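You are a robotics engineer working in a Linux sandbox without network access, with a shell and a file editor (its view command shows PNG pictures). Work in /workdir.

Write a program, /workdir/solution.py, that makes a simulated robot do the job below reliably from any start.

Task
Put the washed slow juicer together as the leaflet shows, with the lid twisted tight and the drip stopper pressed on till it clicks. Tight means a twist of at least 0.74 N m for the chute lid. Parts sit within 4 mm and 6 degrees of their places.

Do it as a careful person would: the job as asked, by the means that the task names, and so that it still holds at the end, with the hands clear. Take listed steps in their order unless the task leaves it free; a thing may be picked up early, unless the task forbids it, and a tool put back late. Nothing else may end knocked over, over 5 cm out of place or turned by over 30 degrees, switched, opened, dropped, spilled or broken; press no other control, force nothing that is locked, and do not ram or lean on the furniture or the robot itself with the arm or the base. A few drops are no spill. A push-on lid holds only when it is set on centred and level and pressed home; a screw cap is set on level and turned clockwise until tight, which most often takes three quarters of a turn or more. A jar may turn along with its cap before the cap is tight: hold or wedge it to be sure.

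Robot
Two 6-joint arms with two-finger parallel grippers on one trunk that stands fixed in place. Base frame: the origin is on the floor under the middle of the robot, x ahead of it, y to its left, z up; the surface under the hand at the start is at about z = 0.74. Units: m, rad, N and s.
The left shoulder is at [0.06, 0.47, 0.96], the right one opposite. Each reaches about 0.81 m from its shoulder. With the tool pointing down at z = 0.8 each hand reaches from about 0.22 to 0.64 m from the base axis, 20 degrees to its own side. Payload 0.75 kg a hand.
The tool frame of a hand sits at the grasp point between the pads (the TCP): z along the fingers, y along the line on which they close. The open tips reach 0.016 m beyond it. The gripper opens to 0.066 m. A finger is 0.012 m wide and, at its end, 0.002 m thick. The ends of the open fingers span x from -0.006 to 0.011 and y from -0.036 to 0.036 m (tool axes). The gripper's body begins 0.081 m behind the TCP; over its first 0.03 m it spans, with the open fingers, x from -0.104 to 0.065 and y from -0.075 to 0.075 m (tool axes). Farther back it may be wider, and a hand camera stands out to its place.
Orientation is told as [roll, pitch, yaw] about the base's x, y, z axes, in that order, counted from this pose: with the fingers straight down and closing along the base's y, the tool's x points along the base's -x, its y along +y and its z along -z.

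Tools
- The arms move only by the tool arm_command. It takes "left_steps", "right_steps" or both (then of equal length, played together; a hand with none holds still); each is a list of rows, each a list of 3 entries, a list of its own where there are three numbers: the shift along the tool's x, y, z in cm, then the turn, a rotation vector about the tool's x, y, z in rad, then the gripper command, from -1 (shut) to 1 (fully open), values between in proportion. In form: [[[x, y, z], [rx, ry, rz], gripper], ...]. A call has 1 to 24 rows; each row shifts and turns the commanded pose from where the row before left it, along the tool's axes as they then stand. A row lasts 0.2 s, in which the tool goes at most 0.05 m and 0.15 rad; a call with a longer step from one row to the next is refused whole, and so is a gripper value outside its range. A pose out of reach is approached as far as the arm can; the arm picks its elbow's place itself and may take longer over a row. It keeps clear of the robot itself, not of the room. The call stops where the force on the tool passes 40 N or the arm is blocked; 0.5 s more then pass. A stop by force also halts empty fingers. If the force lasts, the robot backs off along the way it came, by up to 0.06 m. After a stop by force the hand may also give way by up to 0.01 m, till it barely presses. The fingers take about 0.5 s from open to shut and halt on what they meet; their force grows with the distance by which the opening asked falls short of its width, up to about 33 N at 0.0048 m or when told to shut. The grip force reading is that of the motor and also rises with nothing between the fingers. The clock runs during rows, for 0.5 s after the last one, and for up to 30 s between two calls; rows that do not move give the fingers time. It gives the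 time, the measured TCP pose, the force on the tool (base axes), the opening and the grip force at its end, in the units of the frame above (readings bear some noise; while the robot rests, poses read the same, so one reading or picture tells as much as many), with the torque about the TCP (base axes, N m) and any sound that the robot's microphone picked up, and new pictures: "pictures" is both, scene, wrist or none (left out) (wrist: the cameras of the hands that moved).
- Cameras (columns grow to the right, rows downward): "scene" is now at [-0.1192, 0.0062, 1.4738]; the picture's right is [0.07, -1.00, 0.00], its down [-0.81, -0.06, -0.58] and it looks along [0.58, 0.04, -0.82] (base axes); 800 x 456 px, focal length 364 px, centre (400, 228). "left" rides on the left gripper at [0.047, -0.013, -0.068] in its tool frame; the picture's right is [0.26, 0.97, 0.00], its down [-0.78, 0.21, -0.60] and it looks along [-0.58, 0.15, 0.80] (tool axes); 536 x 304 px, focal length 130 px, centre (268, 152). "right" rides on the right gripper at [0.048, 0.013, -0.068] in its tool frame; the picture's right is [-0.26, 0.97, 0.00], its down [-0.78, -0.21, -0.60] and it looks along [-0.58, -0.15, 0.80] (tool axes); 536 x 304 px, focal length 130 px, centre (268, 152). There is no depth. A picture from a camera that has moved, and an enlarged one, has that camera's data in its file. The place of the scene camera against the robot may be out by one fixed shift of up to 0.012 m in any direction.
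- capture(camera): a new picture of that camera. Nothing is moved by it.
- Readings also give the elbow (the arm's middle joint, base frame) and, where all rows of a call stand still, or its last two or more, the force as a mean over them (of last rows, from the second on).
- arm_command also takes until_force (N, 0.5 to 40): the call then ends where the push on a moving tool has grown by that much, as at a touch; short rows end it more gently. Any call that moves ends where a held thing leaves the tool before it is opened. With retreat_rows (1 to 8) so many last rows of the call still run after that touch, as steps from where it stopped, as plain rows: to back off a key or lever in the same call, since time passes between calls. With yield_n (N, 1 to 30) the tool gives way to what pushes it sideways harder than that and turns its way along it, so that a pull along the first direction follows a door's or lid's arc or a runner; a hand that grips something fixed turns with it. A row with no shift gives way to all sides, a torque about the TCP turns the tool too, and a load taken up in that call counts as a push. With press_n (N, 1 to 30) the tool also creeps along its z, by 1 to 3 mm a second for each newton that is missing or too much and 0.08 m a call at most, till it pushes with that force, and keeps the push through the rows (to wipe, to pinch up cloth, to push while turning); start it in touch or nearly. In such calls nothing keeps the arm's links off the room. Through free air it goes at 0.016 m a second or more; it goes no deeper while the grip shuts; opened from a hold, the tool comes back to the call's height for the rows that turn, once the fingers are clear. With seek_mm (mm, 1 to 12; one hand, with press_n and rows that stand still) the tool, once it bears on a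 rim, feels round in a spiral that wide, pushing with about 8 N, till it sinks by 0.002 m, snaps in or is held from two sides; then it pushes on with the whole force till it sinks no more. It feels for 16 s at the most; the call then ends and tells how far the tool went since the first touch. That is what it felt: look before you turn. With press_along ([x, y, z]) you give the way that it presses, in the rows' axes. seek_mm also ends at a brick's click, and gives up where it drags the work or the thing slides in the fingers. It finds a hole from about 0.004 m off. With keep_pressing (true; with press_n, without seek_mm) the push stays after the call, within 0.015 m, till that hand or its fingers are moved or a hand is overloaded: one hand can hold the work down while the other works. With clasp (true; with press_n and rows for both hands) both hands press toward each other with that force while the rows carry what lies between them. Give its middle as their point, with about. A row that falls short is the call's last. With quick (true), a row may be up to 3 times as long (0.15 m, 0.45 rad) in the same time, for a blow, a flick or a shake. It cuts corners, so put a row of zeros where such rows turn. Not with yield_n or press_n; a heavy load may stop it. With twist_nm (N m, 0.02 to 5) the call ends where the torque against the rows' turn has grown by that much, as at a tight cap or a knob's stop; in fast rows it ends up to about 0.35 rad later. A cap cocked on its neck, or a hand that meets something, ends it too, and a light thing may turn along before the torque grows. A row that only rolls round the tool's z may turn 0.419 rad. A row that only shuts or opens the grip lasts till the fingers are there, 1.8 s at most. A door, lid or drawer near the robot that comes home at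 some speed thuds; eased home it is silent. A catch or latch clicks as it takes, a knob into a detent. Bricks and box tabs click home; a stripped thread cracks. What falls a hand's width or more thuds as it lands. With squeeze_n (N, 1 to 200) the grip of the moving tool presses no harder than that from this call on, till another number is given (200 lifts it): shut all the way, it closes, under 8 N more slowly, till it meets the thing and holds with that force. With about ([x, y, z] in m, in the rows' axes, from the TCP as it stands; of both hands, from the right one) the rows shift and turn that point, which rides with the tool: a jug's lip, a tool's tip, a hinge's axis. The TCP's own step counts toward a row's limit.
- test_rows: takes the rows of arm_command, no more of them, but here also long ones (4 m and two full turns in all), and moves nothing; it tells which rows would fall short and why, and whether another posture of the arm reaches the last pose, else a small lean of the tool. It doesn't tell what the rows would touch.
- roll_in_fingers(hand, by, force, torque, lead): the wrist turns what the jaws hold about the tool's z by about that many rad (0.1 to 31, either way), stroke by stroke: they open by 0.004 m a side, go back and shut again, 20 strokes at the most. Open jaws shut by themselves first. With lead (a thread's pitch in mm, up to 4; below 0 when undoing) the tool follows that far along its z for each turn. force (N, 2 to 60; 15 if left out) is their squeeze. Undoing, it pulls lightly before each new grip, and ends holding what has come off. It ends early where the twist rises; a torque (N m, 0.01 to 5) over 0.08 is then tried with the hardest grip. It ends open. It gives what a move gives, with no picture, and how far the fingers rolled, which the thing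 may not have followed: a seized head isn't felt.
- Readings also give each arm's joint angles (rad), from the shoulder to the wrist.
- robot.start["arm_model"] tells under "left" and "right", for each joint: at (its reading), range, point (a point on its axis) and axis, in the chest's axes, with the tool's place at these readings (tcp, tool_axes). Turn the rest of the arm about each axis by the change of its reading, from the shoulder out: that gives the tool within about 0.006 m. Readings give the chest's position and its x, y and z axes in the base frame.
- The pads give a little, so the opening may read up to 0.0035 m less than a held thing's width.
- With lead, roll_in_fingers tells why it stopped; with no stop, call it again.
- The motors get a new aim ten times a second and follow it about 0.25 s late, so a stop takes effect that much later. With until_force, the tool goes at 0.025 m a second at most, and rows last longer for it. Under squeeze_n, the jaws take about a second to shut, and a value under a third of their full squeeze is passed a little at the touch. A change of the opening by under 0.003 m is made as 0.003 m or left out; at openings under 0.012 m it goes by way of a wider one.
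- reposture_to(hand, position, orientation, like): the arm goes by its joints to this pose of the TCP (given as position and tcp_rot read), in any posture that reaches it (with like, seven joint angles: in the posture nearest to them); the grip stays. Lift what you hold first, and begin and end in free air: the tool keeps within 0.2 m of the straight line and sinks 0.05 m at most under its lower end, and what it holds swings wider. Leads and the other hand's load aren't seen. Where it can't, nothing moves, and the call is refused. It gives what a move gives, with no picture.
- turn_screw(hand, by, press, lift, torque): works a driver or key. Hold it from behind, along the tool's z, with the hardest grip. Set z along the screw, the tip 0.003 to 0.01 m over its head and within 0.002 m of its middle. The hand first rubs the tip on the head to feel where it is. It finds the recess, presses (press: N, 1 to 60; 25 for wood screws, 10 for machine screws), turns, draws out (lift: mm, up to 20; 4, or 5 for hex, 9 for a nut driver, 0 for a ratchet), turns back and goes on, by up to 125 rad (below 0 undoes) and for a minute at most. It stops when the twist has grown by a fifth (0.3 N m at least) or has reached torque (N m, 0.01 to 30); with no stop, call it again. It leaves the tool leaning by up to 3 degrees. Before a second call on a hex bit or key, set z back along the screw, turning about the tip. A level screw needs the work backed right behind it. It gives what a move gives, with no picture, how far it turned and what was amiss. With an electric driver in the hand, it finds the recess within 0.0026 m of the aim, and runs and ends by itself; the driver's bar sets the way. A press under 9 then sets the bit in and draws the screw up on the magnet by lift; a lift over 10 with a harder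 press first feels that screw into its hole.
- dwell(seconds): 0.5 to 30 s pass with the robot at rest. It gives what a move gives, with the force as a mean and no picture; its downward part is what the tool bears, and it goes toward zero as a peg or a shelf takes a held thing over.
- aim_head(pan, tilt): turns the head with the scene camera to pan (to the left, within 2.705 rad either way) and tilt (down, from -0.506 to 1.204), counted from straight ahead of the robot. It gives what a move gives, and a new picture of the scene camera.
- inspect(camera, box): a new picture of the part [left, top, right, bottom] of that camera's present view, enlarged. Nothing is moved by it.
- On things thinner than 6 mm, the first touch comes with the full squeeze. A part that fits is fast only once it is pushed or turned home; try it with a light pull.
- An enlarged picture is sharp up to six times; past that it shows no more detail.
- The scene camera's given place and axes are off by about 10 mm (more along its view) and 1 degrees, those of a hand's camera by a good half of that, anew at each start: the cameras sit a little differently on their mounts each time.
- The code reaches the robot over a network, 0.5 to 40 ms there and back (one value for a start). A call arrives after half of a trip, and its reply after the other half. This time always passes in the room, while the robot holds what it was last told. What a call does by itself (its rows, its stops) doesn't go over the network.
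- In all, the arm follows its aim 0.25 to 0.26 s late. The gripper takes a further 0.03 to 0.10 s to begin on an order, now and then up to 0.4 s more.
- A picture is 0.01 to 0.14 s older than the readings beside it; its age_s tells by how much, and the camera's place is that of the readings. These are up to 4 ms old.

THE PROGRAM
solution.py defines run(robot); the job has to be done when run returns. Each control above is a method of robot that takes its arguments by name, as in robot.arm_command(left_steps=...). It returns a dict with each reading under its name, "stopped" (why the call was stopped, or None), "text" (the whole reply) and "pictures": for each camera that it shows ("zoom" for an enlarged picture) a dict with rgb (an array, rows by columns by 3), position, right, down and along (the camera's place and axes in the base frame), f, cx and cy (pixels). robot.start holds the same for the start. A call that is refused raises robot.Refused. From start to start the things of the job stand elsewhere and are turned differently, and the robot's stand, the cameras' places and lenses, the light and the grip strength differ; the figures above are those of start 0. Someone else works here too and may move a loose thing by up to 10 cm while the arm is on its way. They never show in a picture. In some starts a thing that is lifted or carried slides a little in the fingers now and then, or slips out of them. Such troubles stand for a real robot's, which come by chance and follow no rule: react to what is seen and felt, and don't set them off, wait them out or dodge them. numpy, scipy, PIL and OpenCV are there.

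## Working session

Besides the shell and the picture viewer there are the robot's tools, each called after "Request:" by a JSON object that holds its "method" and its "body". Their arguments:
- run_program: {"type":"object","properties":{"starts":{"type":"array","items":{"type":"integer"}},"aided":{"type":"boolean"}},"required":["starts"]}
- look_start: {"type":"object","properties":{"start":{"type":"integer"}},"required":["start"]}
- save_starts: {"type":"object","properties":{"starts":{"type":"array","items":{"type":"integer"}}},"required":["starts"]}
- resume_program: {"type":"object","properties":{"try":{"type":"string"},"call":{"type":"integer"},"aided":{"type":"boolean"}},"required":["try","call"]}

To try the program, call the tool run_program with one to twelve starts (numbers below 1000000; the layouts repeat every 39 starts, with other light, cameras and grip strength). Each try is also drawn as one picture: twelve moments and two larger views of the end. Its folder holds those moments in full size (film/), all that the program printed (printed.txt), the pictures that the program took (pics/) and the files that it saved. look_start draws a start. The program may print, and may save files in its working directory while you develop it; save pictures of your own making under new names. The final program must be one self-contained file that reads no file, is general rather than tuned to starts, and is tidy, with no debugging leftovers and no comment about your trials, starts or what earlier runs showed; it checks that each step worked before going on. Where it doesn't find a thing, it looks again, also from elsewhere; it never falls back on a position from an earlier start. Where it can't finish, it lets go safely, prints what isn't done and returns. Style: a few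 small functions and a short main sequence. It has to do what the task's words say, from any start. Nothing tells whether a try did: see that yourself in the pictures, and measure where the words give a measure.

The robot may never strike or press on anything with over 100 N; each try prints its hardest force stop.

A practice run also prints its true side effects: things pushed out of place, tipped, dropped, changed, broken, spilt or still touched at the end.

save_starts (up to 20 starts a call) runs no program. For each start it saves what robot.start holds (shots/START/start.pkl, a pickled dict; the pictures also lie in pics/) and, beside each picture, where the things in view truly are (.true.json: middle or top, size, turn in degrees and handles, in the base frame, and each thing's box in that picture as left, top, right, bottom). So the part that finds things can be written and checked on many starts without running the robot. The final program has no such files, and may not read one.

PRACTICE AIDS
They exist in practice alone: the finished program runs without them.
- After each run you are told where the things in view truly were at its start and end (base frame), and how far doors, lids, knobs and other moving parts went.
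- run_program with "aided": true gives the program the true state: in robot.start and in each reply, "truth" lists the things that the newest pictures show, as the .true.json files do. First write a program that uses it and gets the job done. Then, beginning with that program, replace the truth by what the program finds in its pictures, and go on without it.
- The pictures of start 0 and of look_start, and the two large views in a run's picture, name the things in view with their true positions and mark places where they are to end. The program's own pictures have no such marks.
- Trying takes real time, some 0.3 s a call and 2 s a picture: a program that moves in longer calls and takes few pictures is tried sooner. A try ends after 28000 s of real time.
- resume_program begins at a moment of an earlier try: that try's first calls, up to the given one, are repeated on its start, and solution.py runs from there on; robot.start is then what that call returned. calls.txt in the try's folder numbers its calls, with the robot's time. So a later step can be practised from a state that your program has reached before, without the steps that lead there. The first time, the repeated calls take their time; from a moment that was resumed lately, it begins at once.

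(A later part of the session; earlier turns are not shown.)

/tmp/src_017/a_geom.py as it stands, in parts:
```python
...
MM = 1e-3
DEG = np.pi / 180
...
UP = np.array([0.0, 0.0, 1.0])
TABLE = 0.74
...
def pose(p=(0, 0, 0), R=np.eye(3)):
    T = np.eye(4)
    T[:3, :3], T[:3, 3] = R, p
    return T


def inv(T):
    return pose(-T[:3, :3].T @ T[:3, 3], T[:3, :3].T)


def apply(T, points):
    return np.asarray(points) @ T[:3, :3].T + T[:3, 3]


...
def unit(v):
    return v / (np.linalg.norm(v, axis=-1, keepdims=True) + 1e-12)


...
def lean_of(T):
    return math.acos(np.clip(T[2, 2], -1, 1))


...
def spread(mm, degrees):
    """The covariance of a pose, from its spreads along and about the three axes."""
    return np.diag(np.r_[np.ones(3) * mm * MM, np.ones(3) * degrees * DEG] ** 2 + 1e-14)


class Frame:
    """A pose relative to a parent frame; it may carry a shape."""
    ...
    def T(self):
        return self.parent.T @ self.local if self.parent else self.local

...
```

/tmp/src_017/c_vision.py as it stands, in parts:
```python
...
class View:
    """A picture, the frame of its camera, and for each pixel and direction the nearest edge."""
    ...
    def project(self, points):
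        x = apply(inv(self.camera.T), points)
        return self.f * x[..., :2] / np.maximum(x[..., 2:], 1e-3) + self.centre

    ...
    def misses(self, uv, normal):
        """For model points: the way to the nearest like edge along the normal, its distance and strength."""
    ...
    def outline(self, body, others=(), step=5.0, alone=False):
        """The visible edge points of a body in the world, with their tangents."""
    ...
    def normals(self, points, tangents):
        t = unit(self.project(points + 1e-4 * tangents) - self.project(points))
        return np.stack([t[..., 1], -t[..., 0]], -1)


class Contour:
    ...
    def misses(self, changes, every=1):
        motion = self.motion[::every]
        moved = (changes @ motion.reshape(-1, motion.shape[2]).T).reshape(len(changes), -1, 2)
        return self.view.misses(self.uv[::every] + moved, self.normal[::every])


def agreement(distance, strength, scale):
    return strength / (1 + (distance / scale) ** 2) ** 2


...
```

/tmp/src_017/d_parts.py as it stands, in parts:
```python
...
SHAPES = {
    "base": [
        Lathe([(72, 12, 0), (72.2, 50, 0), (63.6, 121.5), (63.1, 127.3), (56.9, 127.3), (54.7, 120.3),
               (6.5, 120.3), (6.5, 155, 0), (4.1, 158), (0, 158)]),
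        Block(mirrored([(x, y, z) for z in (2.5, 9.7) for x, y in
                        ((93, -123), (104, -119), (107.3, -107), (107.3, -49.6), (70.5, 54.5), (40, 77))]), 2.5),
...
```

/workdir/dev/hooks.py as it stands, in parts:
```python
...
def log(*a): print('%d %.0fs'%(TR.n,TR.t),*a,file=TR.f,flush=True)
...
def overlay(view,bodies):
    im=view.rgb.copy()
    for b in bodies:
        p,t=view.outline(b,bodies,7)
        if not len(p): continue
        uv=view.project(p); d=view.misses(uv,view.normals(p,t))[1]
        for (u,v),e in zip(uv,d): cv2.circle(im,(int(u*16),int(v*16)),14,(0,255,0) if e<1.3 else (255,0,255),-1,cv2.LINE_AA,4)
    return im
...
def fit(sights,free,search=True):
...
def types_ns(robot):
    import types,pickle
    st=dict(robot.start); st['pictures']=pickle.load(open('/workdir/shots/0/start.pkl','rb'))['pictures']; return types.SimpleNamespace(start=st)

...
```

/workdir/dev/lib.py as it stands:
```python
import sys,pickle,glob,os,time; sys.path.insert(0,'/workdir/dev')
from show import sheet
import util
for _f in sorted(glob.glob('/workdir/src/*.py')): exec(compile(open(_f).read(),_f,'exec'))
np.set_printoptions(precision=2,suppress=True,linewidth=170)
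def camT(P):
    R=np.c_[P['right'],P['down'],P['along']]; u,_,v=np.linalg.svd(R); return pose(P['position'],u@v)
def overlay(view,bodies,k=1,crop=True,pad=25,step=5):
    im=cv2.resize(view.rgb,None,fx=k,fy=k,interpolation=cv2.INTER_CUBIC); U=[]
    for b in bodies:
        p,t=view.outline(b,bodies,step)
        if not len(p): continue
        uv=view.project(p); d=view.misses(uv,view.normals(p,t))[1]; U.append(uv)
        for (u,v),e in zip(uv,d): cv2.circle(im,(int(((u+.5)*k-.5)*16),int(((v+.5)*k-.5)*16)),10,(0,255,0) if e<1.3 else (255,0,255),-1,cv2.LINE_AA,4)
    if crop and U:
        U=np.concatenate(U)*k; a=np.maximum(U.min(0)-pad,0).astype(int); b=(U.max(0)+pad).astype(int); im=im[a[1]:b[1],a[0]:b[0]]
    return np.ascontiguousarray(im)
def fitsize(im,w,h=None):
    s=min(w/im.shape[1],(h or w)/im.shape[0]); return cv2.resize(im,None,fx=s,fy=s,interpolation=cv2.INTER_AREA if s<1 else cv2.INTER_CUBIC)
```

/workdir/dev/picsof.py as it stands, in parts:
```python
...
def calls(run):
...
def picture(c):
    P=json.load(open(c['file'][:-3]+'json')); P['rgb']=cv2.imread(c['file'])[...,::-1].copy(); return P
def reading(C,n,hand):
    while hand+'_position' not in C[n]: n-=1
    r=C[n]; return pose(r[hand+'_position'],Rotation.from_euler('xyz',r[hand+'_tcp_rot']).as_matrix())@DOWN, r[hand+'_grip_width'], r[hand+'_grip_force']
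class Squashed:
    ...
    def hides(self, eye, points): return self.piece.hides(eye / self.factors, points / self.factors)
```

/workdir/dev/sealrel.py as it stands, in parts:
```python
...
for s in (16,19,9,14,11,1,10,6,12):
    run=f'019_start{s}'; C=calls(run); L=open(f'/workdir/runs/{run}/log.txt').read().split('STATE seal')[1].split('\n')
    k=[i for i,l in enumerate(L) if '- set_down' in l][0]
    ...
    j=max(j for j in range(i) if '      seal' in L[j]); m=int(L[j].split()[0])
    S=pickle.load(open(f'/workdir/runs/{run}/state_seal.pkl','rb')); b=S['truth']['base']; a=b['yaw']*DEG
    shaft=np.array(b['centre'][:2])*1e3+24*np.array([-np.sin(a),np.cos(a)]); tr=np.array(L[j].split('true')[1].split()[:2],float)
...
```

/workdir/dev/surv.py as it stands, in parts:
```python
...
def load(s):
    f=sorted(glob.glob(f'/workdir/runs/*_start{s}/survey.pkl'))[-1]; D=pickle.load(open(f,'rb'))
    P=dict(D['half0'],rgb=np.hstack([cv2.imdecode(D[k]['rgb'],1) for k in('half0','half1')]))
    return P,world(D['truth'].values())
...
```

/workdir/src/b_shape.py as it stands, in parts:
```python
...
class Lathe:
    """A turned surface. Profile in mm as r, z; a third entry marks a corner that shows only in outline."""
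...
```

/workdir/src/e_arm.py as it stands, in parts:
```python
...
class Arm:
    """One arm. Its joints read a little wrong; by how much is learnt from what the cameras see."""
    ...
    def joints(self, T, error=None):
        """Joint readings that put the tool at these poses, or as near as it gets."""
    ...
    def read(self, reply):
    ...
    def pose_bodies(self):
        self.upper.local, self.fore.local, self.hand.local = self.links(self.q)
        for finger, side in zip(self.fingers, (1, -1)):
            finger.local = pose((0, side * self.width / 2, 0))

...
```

View /workdir/view/a.png

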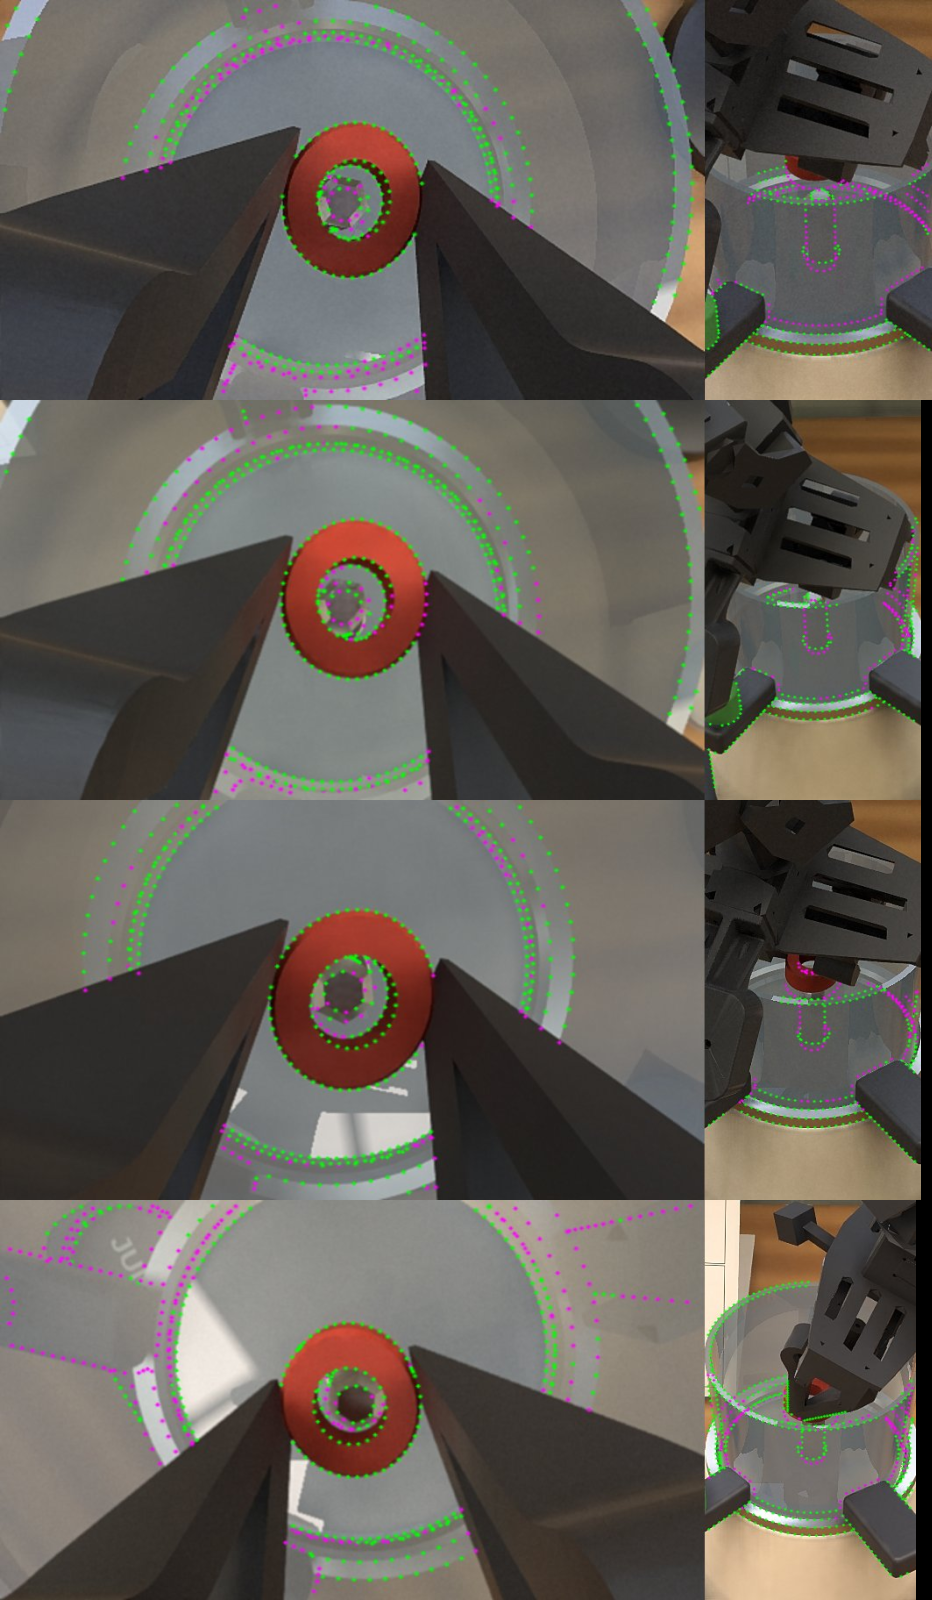

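```bash
cd /workdir; awk '$1>=198 && $1<=222' runs/019_start14/log.txt | cut -c1-230; grep -A12 "^21[0-2] arm_command" runs/019_start14/raw.txt | grep -v "^left\|^chest\|^head" | cut -c1-200; grep -n "^20[0-9] \|^21[0-3] " runs/019_start14/raw.txt | cut -c1-100
```

```text
198 213s   fit stop:0.59 base:0.57 drum:0.72 seal:0.62 f:0.98 | hand [ 0.5  0.4 -0.8  0.1  0.2 -0.1] seal [ 2.4 -1.   4.7 -9.  11.3  0.1] 1.1s
198 213s       seal 493.8 -17.7 z147.4 t46.6 y-104 | true 497 -13 z136..174 t49 y4
198 213s - set_down  14.1s
199 222s - clear_hands  0.6s
202 222s   fit base:0.80 drum:0.76 | base [ 0.  0.  0. -0. -0.  0.] drum [ 0.  0. -0. -0. -0. -0.] 0.5s
202 222s       base 468.0 -17.9 z0.0 t0.0 y-99 | true 471 -14 z0..182 t0 y-98
202 222s       drum 480.8 -21.4 z121.4 t0.1 y-99 | true 485 -17 z120..200 t0 y-98
202 222s - take_stock seal misfit [ 1.  21.9 46.6] | true 497 -13 z136..174 t49 y4 | base base 468.0 -17.9 z0.0 t0.0 y-99 true 471 -14 z0..182 t0 y-98 2.2s
202 222s - plan_touch right lean 16 cost 5.7 1.3s
205 231s   fit base:0.66 drum:0.76 seal:0.94 f:0.76 f:0.00 | hand [-1.  -0.   0.4 -0.3  0.2 -0.5] seal [ 2.   0.4  2.4 -1.4 -1.8  0. ] 0.9s
205 231s       seal 494.7 -17.4 z150.5 t48.5 y-104 | true 497 -13 z136..174 t49 y4
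207 231s   fit base:0.66 drum:0.78 seal:0.94 f:0.56 f:0.10 | hand [-0.4  0.1  0.2 -0.1 -0.1 -0.1] seal [ 0.3 -0.2  0.1 -0.2 -0.3  0. ] 0.9s
207 231s       seal 494.5 -17.5 z150.8 t48.8 y-104 | true 497 -13 z136..174 t49 y4
208 235s   glide r x1 miss [ 6.7  8.1 11.1] 0.7deg F [ 9.5  9.9 -1.7] Mz 0.1 w0.0
210 235s   fit base:0.65 drum:0.75 seal:0.89 f:0.00 f:0.00 | hand [ 0.6 -0.1  0.5  0.   0.1 -0. ] seal [ 0.1 -0.1  0.   0.1 -0.  -0. ] 0.8s
210 235s       seal 494.5 -17.5 z150.9 t48.8 y-104 | true 497 -13 z136..174 t49 y4
211 238s   glide r x1 miss [4.5 8.1 1.6] 0.3deg F [-0.4  0.1  1.8] Mz 0.02 w0.0
212 243s    ! arm_command stops so far: 1, the hardest at 40 N | stopped in row 20 (right hand): the force on the tool passed its limit at 40 N (the readings are from after the stop); the commanded pose is now the measured one
212 243s   trim r x1 miss [117.5 119.6   5.4] 9.2deg F [-4.1 -1.6  1.1] Mz -0.07 w1.7
212 243s TROUBLE in tap_seal Stopped the right arm was stopped: stopped in row 20 (right hand): the force on the tool passed its limit at 40 N (the readings are from after the stop); the commanded pose is now the measured one
213 243s    ! arm_command stops so far: 1, the hardest at 40 N
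214 244s    ! arm_command stops so far: 1, the hardest at 40 N
215 246s    ! arm_command stops so far: 1, the hardest at 40 N
215 246s   glide r x1 miss [-2.2  4.5  5.5] 1.3deg F [ 0.   0.3 -5. ] Mz -0.02 w8.1
216 249s    ! arm_command stops so far: 1, the hardest at 40 N
216 249s - clear_hands  0.2s
218 249s - lose base 0.0s
219 249s   fit base:0.79 drum:0.78 | base [ 0.3 -0.7  0.  -0.   0.  -1. ] drum [ 1.1  0.4 -0.  -0.1  0.4  0.8] 0.6s
219 249s       base 385.5 -111.3 z0.0 t0.0 y-113 | true 390 -109 z0..182 t0 y-112
219 249s       drum 396.8 -119.4 z121.4 t0.3 y-112 | true 403 -117 z120..200 t0 y-111
219 249s - find base True base 385.5 -111.3 z0.0 t0.0 y-113 | true 390 -109 z0..182 t0 y-112 25.5s
220 249s   fit base:0.79 drum:0.77 | base [-0.  -0.1  0.  -0.   0.   0. ] drum [ 0.2  0.1 -0.   0.  -0.1 -0.1] 0.6s
220 249s       base 385.4 -111.2 z0.0 t0.0 y-113 | true 390 -109 z0..182 t0 y-112
220 249s       drum 396.8 -119.4 z121.3 t0.1 y-113 | true 403 -117 z120..200 t0 y-111
220 249s - take_stock seal misfit [131.4  25.4  48.8] | true 415 -113 z135..174 t51 y-10 | base base 385.4 -111.2 z0.0 t0.0 y-113 true 390 -109 z0..182 t0 y-112 27.6s
220 249s PLAN seal left lean 34 flip 1 pinch 0 cost 19.9 drop 46 2.2s
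220 249s - plan_part  2.3s
221 283s    ! arm_command stops so far: 1, the hardest at 40 N
222 286s    ! arm_command stops so far: 1, the hardest at 40 N
211 arm_command {'right_steps': 5} 
 time: 238.1
right_position: [0.4944, -0.0207, 0.9238]
right_tcp_rot: [-0.031, -0.237, 0.389]
right_contact_force: [-0.4, 0.1, 1.8]
--
212 arm_command {'right_steps': 22} 
 time: 242.6
right_position: [0.3851, -0.133, 0.9204]
right_tcp_rot: [0.064, -0.372, 0.398]
right_contact_force: [-4.1, -1.6, 1.1]
2233:200 inspect {'camera': 'scene', 'box': [0, 114.0, 400.0, 342.0]} 
2235:201 inspect {'camera': 'scene', 'box': [400.0, 114.0, 800.0, 342.0]} 
2237:202 inspect {'camera': 'scene', 'box': [299.4566247199524, 152.38168011610406, 507.542689984535
2239:203 arm_command {'right_steps': 20} 
2261:204 inspect {'camera': 'right', 'box': [177.5436339690629, 82.97802458486254, 356.2103006357295
2263:205 inspect {'camera': 'scene', 'box': [339.8779027124102, 149.64082793212333, 473.211236045743
2265:206 inspect {'camera': 'right', 'box': [177.36603031559565, 83.92947469116075, 356.032696982262
2267:207 inspect {'camera': 'scene', 'box': [339.82777556571295, 149.07214850258362, 473.16110889904
2269:208 arm_command {'right_steps': 4} 
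2291:209 inspect {'camera': 'right', 'box': [188.13639730723088, 85.63572062027706, 366.803063973897
2293:210 inspect {'camera': 'scene', 'box': [339.85277057694975, 149.57791131752964, 473.18610391028
2295:211 arm_command {'right_steps': 5} 
2317:212 arm_command {'right_steps': 22} 
2341:213 arm_command {'right_steps': 1} 
```

```bash
cd /workdir/dev; cat > squash.py <<'E'
from picsof import *
import types
class Sq(Squashed):
    pass
def squash(across,a,b,c):
    P=SHAPES['seal'][0]; s=types.SimpleNamespace(); M=a*np.eye(3)+(b-a)*np.outer(across,across)+(c-a)*np.outer(UP,UP); B=np.linalg.inv(M)
    def edges(eye,sp):
        p,t=P.edges(eye@B,sp); return [x@M for x in p],[unit(x@M) for x in t]
    s.edges=edges; s.hides=lambda e,p:P.hides(e@B,p@B); s.surface=P.surface; return [s]
for s in map(int,sys.argv[1:]):
    run=f'019_start{s}'; C=calls(run); L=open(f'/workdir/runs/{run}/log.txt').read().split('STATE seal')[1].split('\n')
    k=[i for i,l in enumerate(L) if '- set_down' in l][0]
    i=max(j for j in range(k) if 'glide' in L[j]); hand='left' if 'glide l' in L[i] else 'right'
    j=max(j for j in range(i) if '      seal' in L[j]); m=int(L[j].split()[0]); w=L[j].split()
    S=pickle.load(open(f'/workdir/runs/{run}/state_seal.pkl','rb'))
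    st=pickle.load(open('/workdir/shots/0/start.pkl','rb')); arm=Arm(types.SimpleNamespace(start=st),hand,1 if hand=='left' else -1); d=S['arms'][hand=='right']
    arm.camera.local=d['cam']; arm.error=d['error']; T,width,force=reading(C,m,hand); arm.q=arm.joints(T,np.zeros(15)); arm.width=width; arm.pose_bodies()
    parts=[Frame(S['parts'][n],shape=SHAPES[n],name=n) for n in ('base','drum')]
    v=View(picture(C[m-1]),arm.camera,arm.fingers)
    zt=[float(x) for x in L[j].split('true')[1].split()[2][1:].split('..')]; zt=np.mean(zt)-5
    seal=Frame(pose((float(w[3])*MM,float(w[4])*MM,TABLE+float(w[5][1:])*MM)),name='seal'); across=unit(arm.hand.T[:3,1]*[1,1,0]); seal.shape=squash(across,1.04,.94,1.04)
    v.blockers=arm.fingers+[seal]
    sh=fit([(v,parts)],{arm.hand:spread(4,1)})[0]; sh=fit([(v,parts+[seal])],{arm.hand:spread(1,.5),seal:spread(np.array([1,1,.3]),np.array([2,2,0]))})[0]
    T0=seal.local.copy(); res=[]
    up=unit(arm.camera.p-seal.p); T0[:3,3]+=up/up[2]*(TABLE+zt*MM-seal.p[2])
    for a in (.98,1,1.02,1.04,1.06):
      for b in (.84,.87,.9,.93):
        seal.local=T0; seal.shape=squash(across,a,b,1); fit([(v,[seal])],{seal:spread(np.array([1,1,.05]),np.array([3,3,0]))},False)
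        p,t=v.outline(seal,step=3); e=v.misses(v.project(p),v.normals(p,t)); res.append((agreement(e[1],1,1.2).mean(),a,b,lean_of(seal.T)/DEG))
    res.sort(reverse=True); print(s,'w %.1f F %.1f'%(width*1e3,force),'base %.2f'%sh[parts[0]],' | '.join('%.2f a%.2f b%.2f t%.1f'%r for r in res[:3]),'true',L[j].split('true')[1].split()[3],flush=True)
E
export OMP_NUM_THREADS=1 OPENBLAS_NUM_THREADS=1; python3 squash.py 16 19 9 14 11 > o1.txt 2>&1 & python3 squash.py 1 10 6 12 > o2.txt 2>&1; wait; cat o1.txt o2.txt
```

```text
16 w 25.6 F 6.3 base 0.53 0.78 a1.00 b0.90 t0.4 | 0.68 a1.02 b0.90 t0.5 | 0.66 a1.00 b0.87 t2.2 true t3
19 w 27.3 F 3.5 base 0.52 0.68 a1.00 b0.90 t1.6 | 0.67 a0.98 b0.93 t1.7 | 0.64 a0.98 b0.90 t2.3 true t4
9 w 26.0 F 5.7 base 0.67 0.70 a1.00 b0.90 t1.2 | 0.64 a1.02 b0.90 t0.7 | 0.62 a1.00 b0.93 t0.9 true t3
14 w 26.4 F 5.7 base 0.40 0.73 a1.00 b0.90 t0.5 | 0.65 a1.02 b0.90 t1.6 | 0.58 a1.00 b0.93 t0.2 true t2
11 w 26.7 F 5.3 base 0.32 0.71 a1.00 b0.90 t1.7 | 0.58 a1.02 b0.90 t1.2 | 0.58 a1.00 b0.87 t4.3 true t3
1 w 25.4 F 6.3 base 0.59 0.71 a1.00 b0.93 t0.7 | 0.66 a1.02 b0.90 t0.1 | 0.66 a1.00 b0.90 t1.0 true t2
10 w 25.7 F 4.9 base 0.73 0.72 a1.00 b0.93 t0.8 | 0.66 a1.00 b0.90 t1.2 | 0.62 a1.02 b0.90 t0.3 true t2
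6 w 26.7 F 5.4 base 0.33 0.66 a1.00 b0.90 t0.6 | 0.59 a1.00 b0.84 t0.6 | 0.59 a0.98 b0.90 t1.1 true t2
12 w 26.5 F 4.8 base 0.53 0.67 a1.00 b0.93 t1.1 | 0.63 a1.02 b0.90 t1.3 | 0.62 a1.00 b0.87 t1.7 true t2
```

```bash
cd /workdir; for s in 16 19 9 14 11 1 10 6 12; do echo "== $s"; awk '/STATE seal/{f=1} f' runs/019_start$s/log.txt | awk '/- grasp/{g=1;n=0} g&&/      seal/{n++; printf "%s %s > %s %s; ", $6,$7,$13,$14; if(n==5){g=0; print ""}}' ; done
```

```text
== 16
z30.9 t1.7 > z35..45 t1; z205.1 t1.5 > z209..222 t3; z186.2 t0.7 > z189..201 t2; z175.6 t0.3 > z180..191 t3; z173.5 t0.3 > z177..189 t3; 
== 19
z35.3 t2.7 > z37..47 t0; z207.6 t1.3 > z208..220 t3; z180.0 t0.6 > z182..194 t3; z173.2 t0.5 > z176..189 t4; z128.2 t0.5 > z142..167 t25; 
== 9
z35.2 t2.8 > z38..49 t0; z221.5 t0.3 > z223..234 t3; z176.5 t0.1 > z179..191 t3; z162.1 t0.5 > z164..176 t3; z163.4 t0.8 > z166..178 t3; 
== 14
z34.0 t2.2 > z38..48 t0; z208.8 t0.4 > z212..223 t2; z183.9 t0.3 > z187..199 t2; z165.1 t0.7 > z169..181 t3; z161.6 t0.3 > z166..177 t2; 
== 11
z37.9 t2.1 > z41..51 t1; z206.0 t1.4 > z209..221 t3; z185.4 t0.2 > z187..200 t3; z167.0 t0.5 > z169..181 t3; z166.2 t0.2 > z168..180 t3; 
== 1
z35.2 t1.6 > z39..49 t0; z211.7 t0.6 > z214..226 t2; z184.6 t0.3 > z188..199 t2; z165.9 t0.3 > z169..180 t2; z126.5 t0.3 > z138..173 t42; 
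== 10
z37.1 t2.2 > z39..50 t0; z207.2 t0.8 > z210..221 t2; z184.9 t0.4 > z188..199 t2; z168.0 t0.5 > z171..182 t2; z165.4 t0.2 > z168..180 t2; 
== 6
z31.2 t1.6 > z34..45 t1; z210.3 t2.3 > z213..223 t1; z184.3 t0.4 > z188..199 t2; z163.8 t0.7 > z167..178 t2; z162.3 t1.2 > z166..177 t2; 
== 12
z29.6 t1.9 > z34..44 t0; z216.3 t1.6 > z216..228 t2; z180.1 t0.2 > z183..194 t3; z160.5 t0.2 > z164..175 t2; z155.1 t0.2 > z158..169 t2; 
```

```bash
cd /workdir/dev; cat > squash2.py <<'E'
exec(open('squash.py').read().split('for s in map')[0])
ims=[]
for s in map(int,sys.argv[1:]):
    run=f'019_start{s}'; C=calls(run); L=open(f'/workdir/runs/{run}/log.txt').read().split('STATE seal')[1].split('\n')
    k=[i for i,l in enumerate(L) if '- grasp' in l][0]
    hand='left' if 'glide l' in L[k+1] else 'right'
    j=min(j for j in range(k,k+9) if '      seal' in L[j]); m=int(L[j].split()[0]); w=L[j].split()
    S=pickle.load(open(f'/workdir/runs/{run}/state_seal.pkl','rb'))
    st=pickle.load(open('/workdir/shots/0/start.pkl','rb')); arm=Arm(types.SimpleNamespace(start=st),hand,1 if hand=='left' else -1); d=S['arms'][hand=='right']
    arm.camera.local=d['cam']; arm.error=d['error']; T,width,force=reading(C,m,hand); arm.q=arm.joints(T,np.zeros(15)); arm.width=width; arm.pose_bodies()
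    v=View(picture(C[m-1]),arm.camera,arm.fingers)
    c=apply(arm.hand.T,np.array([1,0,12.5])*MM)-.0065*UP
    seal=Frame(pose(c),name='seal'); across=unit(arm.hand.T[:3,1]*[1,1,0]); out=[]; fwd=unit(np.cross(across,UP)); fwd*=np.sign(fwd@arm.hand.T[:3,2])
    for a,b in ((1.04,.94),(1,.905),(1,(width*1e3+.9)/30)):
        seal.local=pose(c); seal.shape=squash(across,a,b,a); sh=fit([(v,[seal])],{seal:spread(np.array([2,2,2]),np.array([4,4,0]))})[0]; sh=fit([(v,[seal])],{seal:spread(np.array([2,2,2]),np.array([4,4,0]))})[0]
        out.append('%.2f d%s tilt %s'%(sh[seal],(np.array([fwd,across,UP])@(seal.p-c)*1e3).round(1),(np.array([fwd,across])@seal.T[:3,2]/DEG).round(1)))
        if b==.905: ims.append(fitsize(overlay(v,[seal],3,True,30,3),400,400))
    print(s,'w %.1f'%(width*1e3),' | '.join(out),flush=True)
ims=[np.pad(i,((0,400-i.shape[0]),(0,400-i.shape[1]),(0,0))) for i in ims]
cv2.imwrite('/workdir/view/a.png',np.vstack([np.hstack(ims[i:i+3]) for i in range(0,6,3)])[...,::-1])
E
export OMP_NUM_THREADS=1 OPENBLAS_NUM_THREADS=1; python3 squash2.py 16 19 9 14 11 1 10 6 12
```

```text
16 w 25.6 0.98 d[-1.7  0.7 -5.1] tilt [-2.2 -1.2] | 0.95 d[-2.1  0.3 -1. ] tilt [-2.3 -1.1] | 0.97 d[-2.2  0.2 -0.1] tilt [-1.7 -2.1]
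19 w 27.3 0.85 d[-0.2  0.9 -2.7] tilt [-1.8 -4. ] | 0.86 d[-0.7  0.5  1.3] tilt [-2.2 -4. ] | 0.91 d[-0.3  0.4  0.1] tilt [-3.7 -1.6]
9 w 26.0 0.92 d[-2.   0.9 -3.6] tilt [ 0.7 -2.7] | 0.88 d[-1.6  0.4 -0.1] tilt [ 0.6 -2.7] | 0.88 d[-1.4  0.2  0.3] tilt [-0.5 -2.5]
14 w 26.4 0.89 d[-0.2 -1.  -4.3] tilt [0.9 2.7] | 0.84 d[ 0.7 -0.4 -0.2] tilt [0.8 2.7] | 0.84 d[ 0.7 -0.5 -0.4] tilt [0.9 2.7]
11 w 26.7 0.92 d[ 0.3  0.8 -4.3] tilt [-0.2 -2.2] | 0.90 d[ 0.2  0.3 -1. ] tilt [ 0.1 -2.2] | 0.86 d[ 0.3  0.3 -1.3] tilt [-0.8 -1.4]
1 w 25.4 0.98 d[-0.1  1.1 -3. ] tilt [ 0.2 -2. ] | 0.93 d[0.  0.3 1. ] tilt [ 0.  -1.8] | 0.87 d[-0.1  0.2  1.8] tilt [ 0.9 -2.9]
10 w 26.1 0.98 d[ 0.5  0.6 -2.1] tilt [-0.1 -2. ] | 0.94 d[0.5 0.2 2. ] tilt [-0.1 -1.8] | 0.94 d[0.4 0.2 2.2] tilt [-0. -2.]
6 w 26.7 0.86 d[ 1.9 -1.1 -2. ] tilt [-0.5  2.2] | 0.82 d[ 1.9 -0.3  1.5] tilt [-0.7  2.2] | 0.89 d[ 1.8 -0.5  1.2] tilt [0.2 3.1]
12 w 26.5 0.93 d[-0.4 -1.  -4.6] tilt [-0.2  2.4] | 0.90 d[ 0.2 -0.3 -0.8] tilt [-0.2  2.3] | 0.90 d[ 0.2 -0.4 -1.1] tilt [-0.2  2.3]
```

View /workdir/view/a.png

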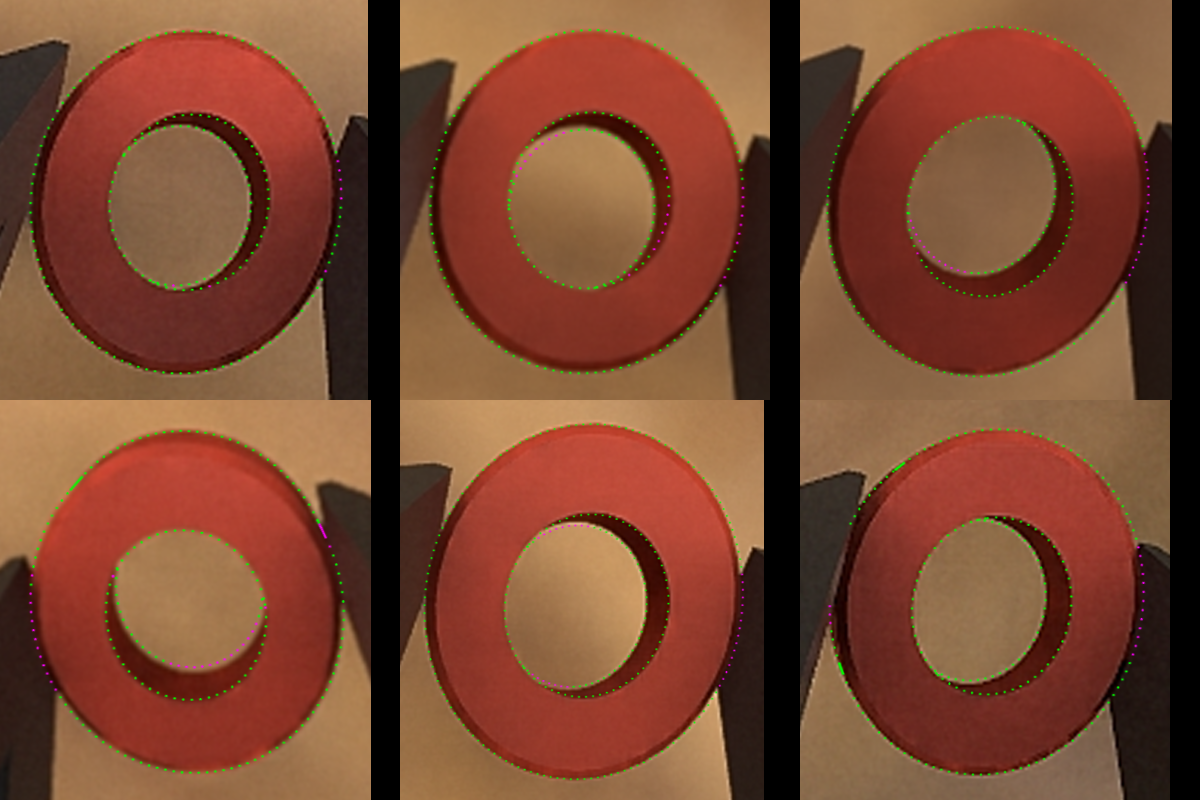

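```bash
cd /workdir/dev; cat > squash3.py <<'E'
exec(open('squash.py').read().split('for s in map')[0])
D=[]
for s in (16,19,9,14,11,1,10,6,12):
    run=f'019_start{s}'; C=calls(run); L=open(f'/workdir/runs/{run}/log.txt').read().split('STATE seal')[1].split('\n')
    k=[i for i,l in enumerate(L) if '- grasp' in l][0]
    hand='left' if 'glide l' in L[k+1] else 'right'
    j=min(j for j in range(k,k+9) if '      seal' in L[j]); m=int(L[j].split()[0]); w=L[j].split()
    S=pickle.load(open(f'/workdir/runs/{run}/state_seal.pkl','rb'))
    st=pickle.load(open('/workdir/shots/0/start.pkl','rb')); arm=Arm(types.SimpleNamespace(start=st),hand,1 if hand=='left' else -1); d=S['arms'][hand=='right']
    arm.camera.local=d['cam']; arm.error=d['error']; T,width,force=reading(C,m,hand); arm.q=arm.joints(T,np.zeros(15)); arm.width=width; arm.pose_bodies()
    D.append((arm,View(picture(C[m-1]),arm.camera,arm.fingers)))
def test(prof,b=.905):
    SHAPES['seal']=[Lathe(prof)]; R=[]
    for arm,v in D:
        c=apply(arm.hand.T,np.array([1,0,12.5])*MM)-.0065*UP
        seal=Frame(pose(c),name='seal'); across=unit(arm.hand.T[:3,1]*[1,1,0]); fwd=unit(np.cross(across,UP)); fwd*=np.sign(fwd@arm.hand.T[:3,2])
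        seal.shape=squash(across,1,b,1)
        for k in range(2): sh=fit([(v,[seal])],{seal:spread(np.array([2,2,2]),np.array([4,4,0]))},k==0)[0]
        p,t=v.outline(seal,step=3); e=v.misses(v.project(p),v.normals(p,t))
        R.append(np.r_[sh[seal],agreement(e[1],1,1.2).mean(),np.array([fwd,across*arm.side,UP])@(seal.p-c)*1e3,np.array([fwd,across*arm.side])@seal.T[:3,2]/DEG])
    R=np.array(R); return 'mean %s sd %s'%(R.mean(0),R.std(0)[2:])
print('old',test([(7.6, 0.2), (8.1, 0, 0), (15, 0), (15, 8.9, 0), (14, 10, 0), (7.6, 10), (7.6, 0.2, 0)]))
for r in (7.5,7.7):
  for lo,hi in ((0,10),(1,10),(1,9),(1.5,8.5),(2,10)):
    for c in (0.01,1.1):
        print(r,lo,hi,c,test([(r,lo),(r+lo+.01,0,0),(15-c,0,0),(15,c),(15,8.9,0),(14,10,0),(r+10.01-hi,10,0),(r,hi),(r,lo,0)]),flush=True)
E
export OMP_NUM_THREADS=1 OPENBLAS_NUM_THREADS=1; python3 squash3.py
```

```text
old mean [ 0.89  0.72 -0.08  0.32  0.31 -0.53 -2.27] sd [1.13 0.08 1.08 1.   0.74]
7.5 0 10 0.01 mean [ 0.81  0.64 -0.1   0.42  0.27 -0.23 -3.18] sd [1.1  0.09 1.07 1.5  1.02]
7.5 0 10 1.1 mean [ 0.81  0.63 -0.1   0.42  0.28 -0.2  -3.18] sd [1.11 0.09 1.06 1.51 1.02]
7.5 1 10 0.01 mean [ 0.87  0.67 -0.1   0.32  0.31 -0.21 -2.54] sd [1.1  0.09 1.06 1.23 1.  ]
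7.5 1 10 1.1 mean [ 0.87  0.66 -0.1   0.33  0.31 -0.11 -2.56] sd [1.13 0.08 1.06 1.28 0.98]
7.5 1 9 0.01 mean [ 0.78  0.64 -0.07  0.34  0.18 -0.52 -2.59] sd [1.11 0.08 1.03 1.15 1.1 ]
7.5 1 9 1.1 mean [ 0.78  0.64 -0.07  0.33  0.2  -0.45 -2.59] sd [1.12 0.08 1.02 1.17 1.12]
7.5 1.5 8.5 0.01 mean [ 0.79  0.66 -0.09  0.28  0.12 -0.53 -2.1 ] sd [1.12 0.09 0.98 1.01 1.12]
7.5 1.5 8.5 1.1 mean [ 0.79  0.65 -0.08  0.27  0.15 -0.53 -2.03] sd [1.13 0.08 0.97 1.01 1.14]
7.5 2 10 0.01 mean [ 0.91  0.7  -0.13  0.19  0.31  0.   -1.53] sd [1.17 0.11 1.04 0.83 1.18]
7.5 2 10 1.1 mean [ 0.91  0.7  -0.12  0.18  0.34 -0.01 -1.46] sd [1.17 0.11 1.03 0.83 1.17]
7.7 0 10 0.01 mean [ 0.91  0.79 -0.1   0.28  0.2  -0.46 -1.82] sd [1.15 0.06 1.08 0.89 0.53]
7.7 0 10 1.1 mean [ 0.9   0.78 -0.09  0.27  0.21 -0.47 -1.78] sd [1.15 0.05 1.07 0.93 0.53]
7.7 1 10 0.01 mean [ 0.94  0.84 -0.13  0.19  0.2  -0.21 -1.21] sd [1.17 0.09 1.06 0.74 0.72]
7.7 1 10 1.1 mean [ 0.94  0.83 -0.13  0.18  0.22 -0.21 -1.17] sd [1.17 0.08 1.05 0.72 0.71]
7.7 1 9 0.01 mean [ 0.94  0.78 -0.14  0.16  0.36 -0.22 -0.61] sd [1.19 0.09 1.06 0.4  0.82]
7.7 1 9 1.1 mean [ 0.94  0.77 -0.13  0.15  0.39 -0.27 -0.56] sd [1.19 0.08 1.04 0.43 0.83]
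7.7 1.5 8.5 0.01 mean [ 0.89  0.77 -0.14  0.11  0.29 -0.26 -0.11] sd [1.2  0.11 1.05 0.53 1.  ]
7.7 1.5 8.5 1.1 mean [ 0.89  0.76 -0.13  0.09  0.34 -0.32 -0.01] sd [1.21 0.1  1.03 0.62 1.03]
7.7 2 10 0.01 mean [ 0.94  0.86 -0.15  0.08  0.13 -0.12 -0.38] sd [1.19 0.12 1.06 0.44 0.89]
7.7 2 10 1.1 mean [ 0.94  0.86 -0.14  0.07  0.16 -0.17 -0.3 ] sd [1.2  0.11 1.04 0.44 0.86]
```

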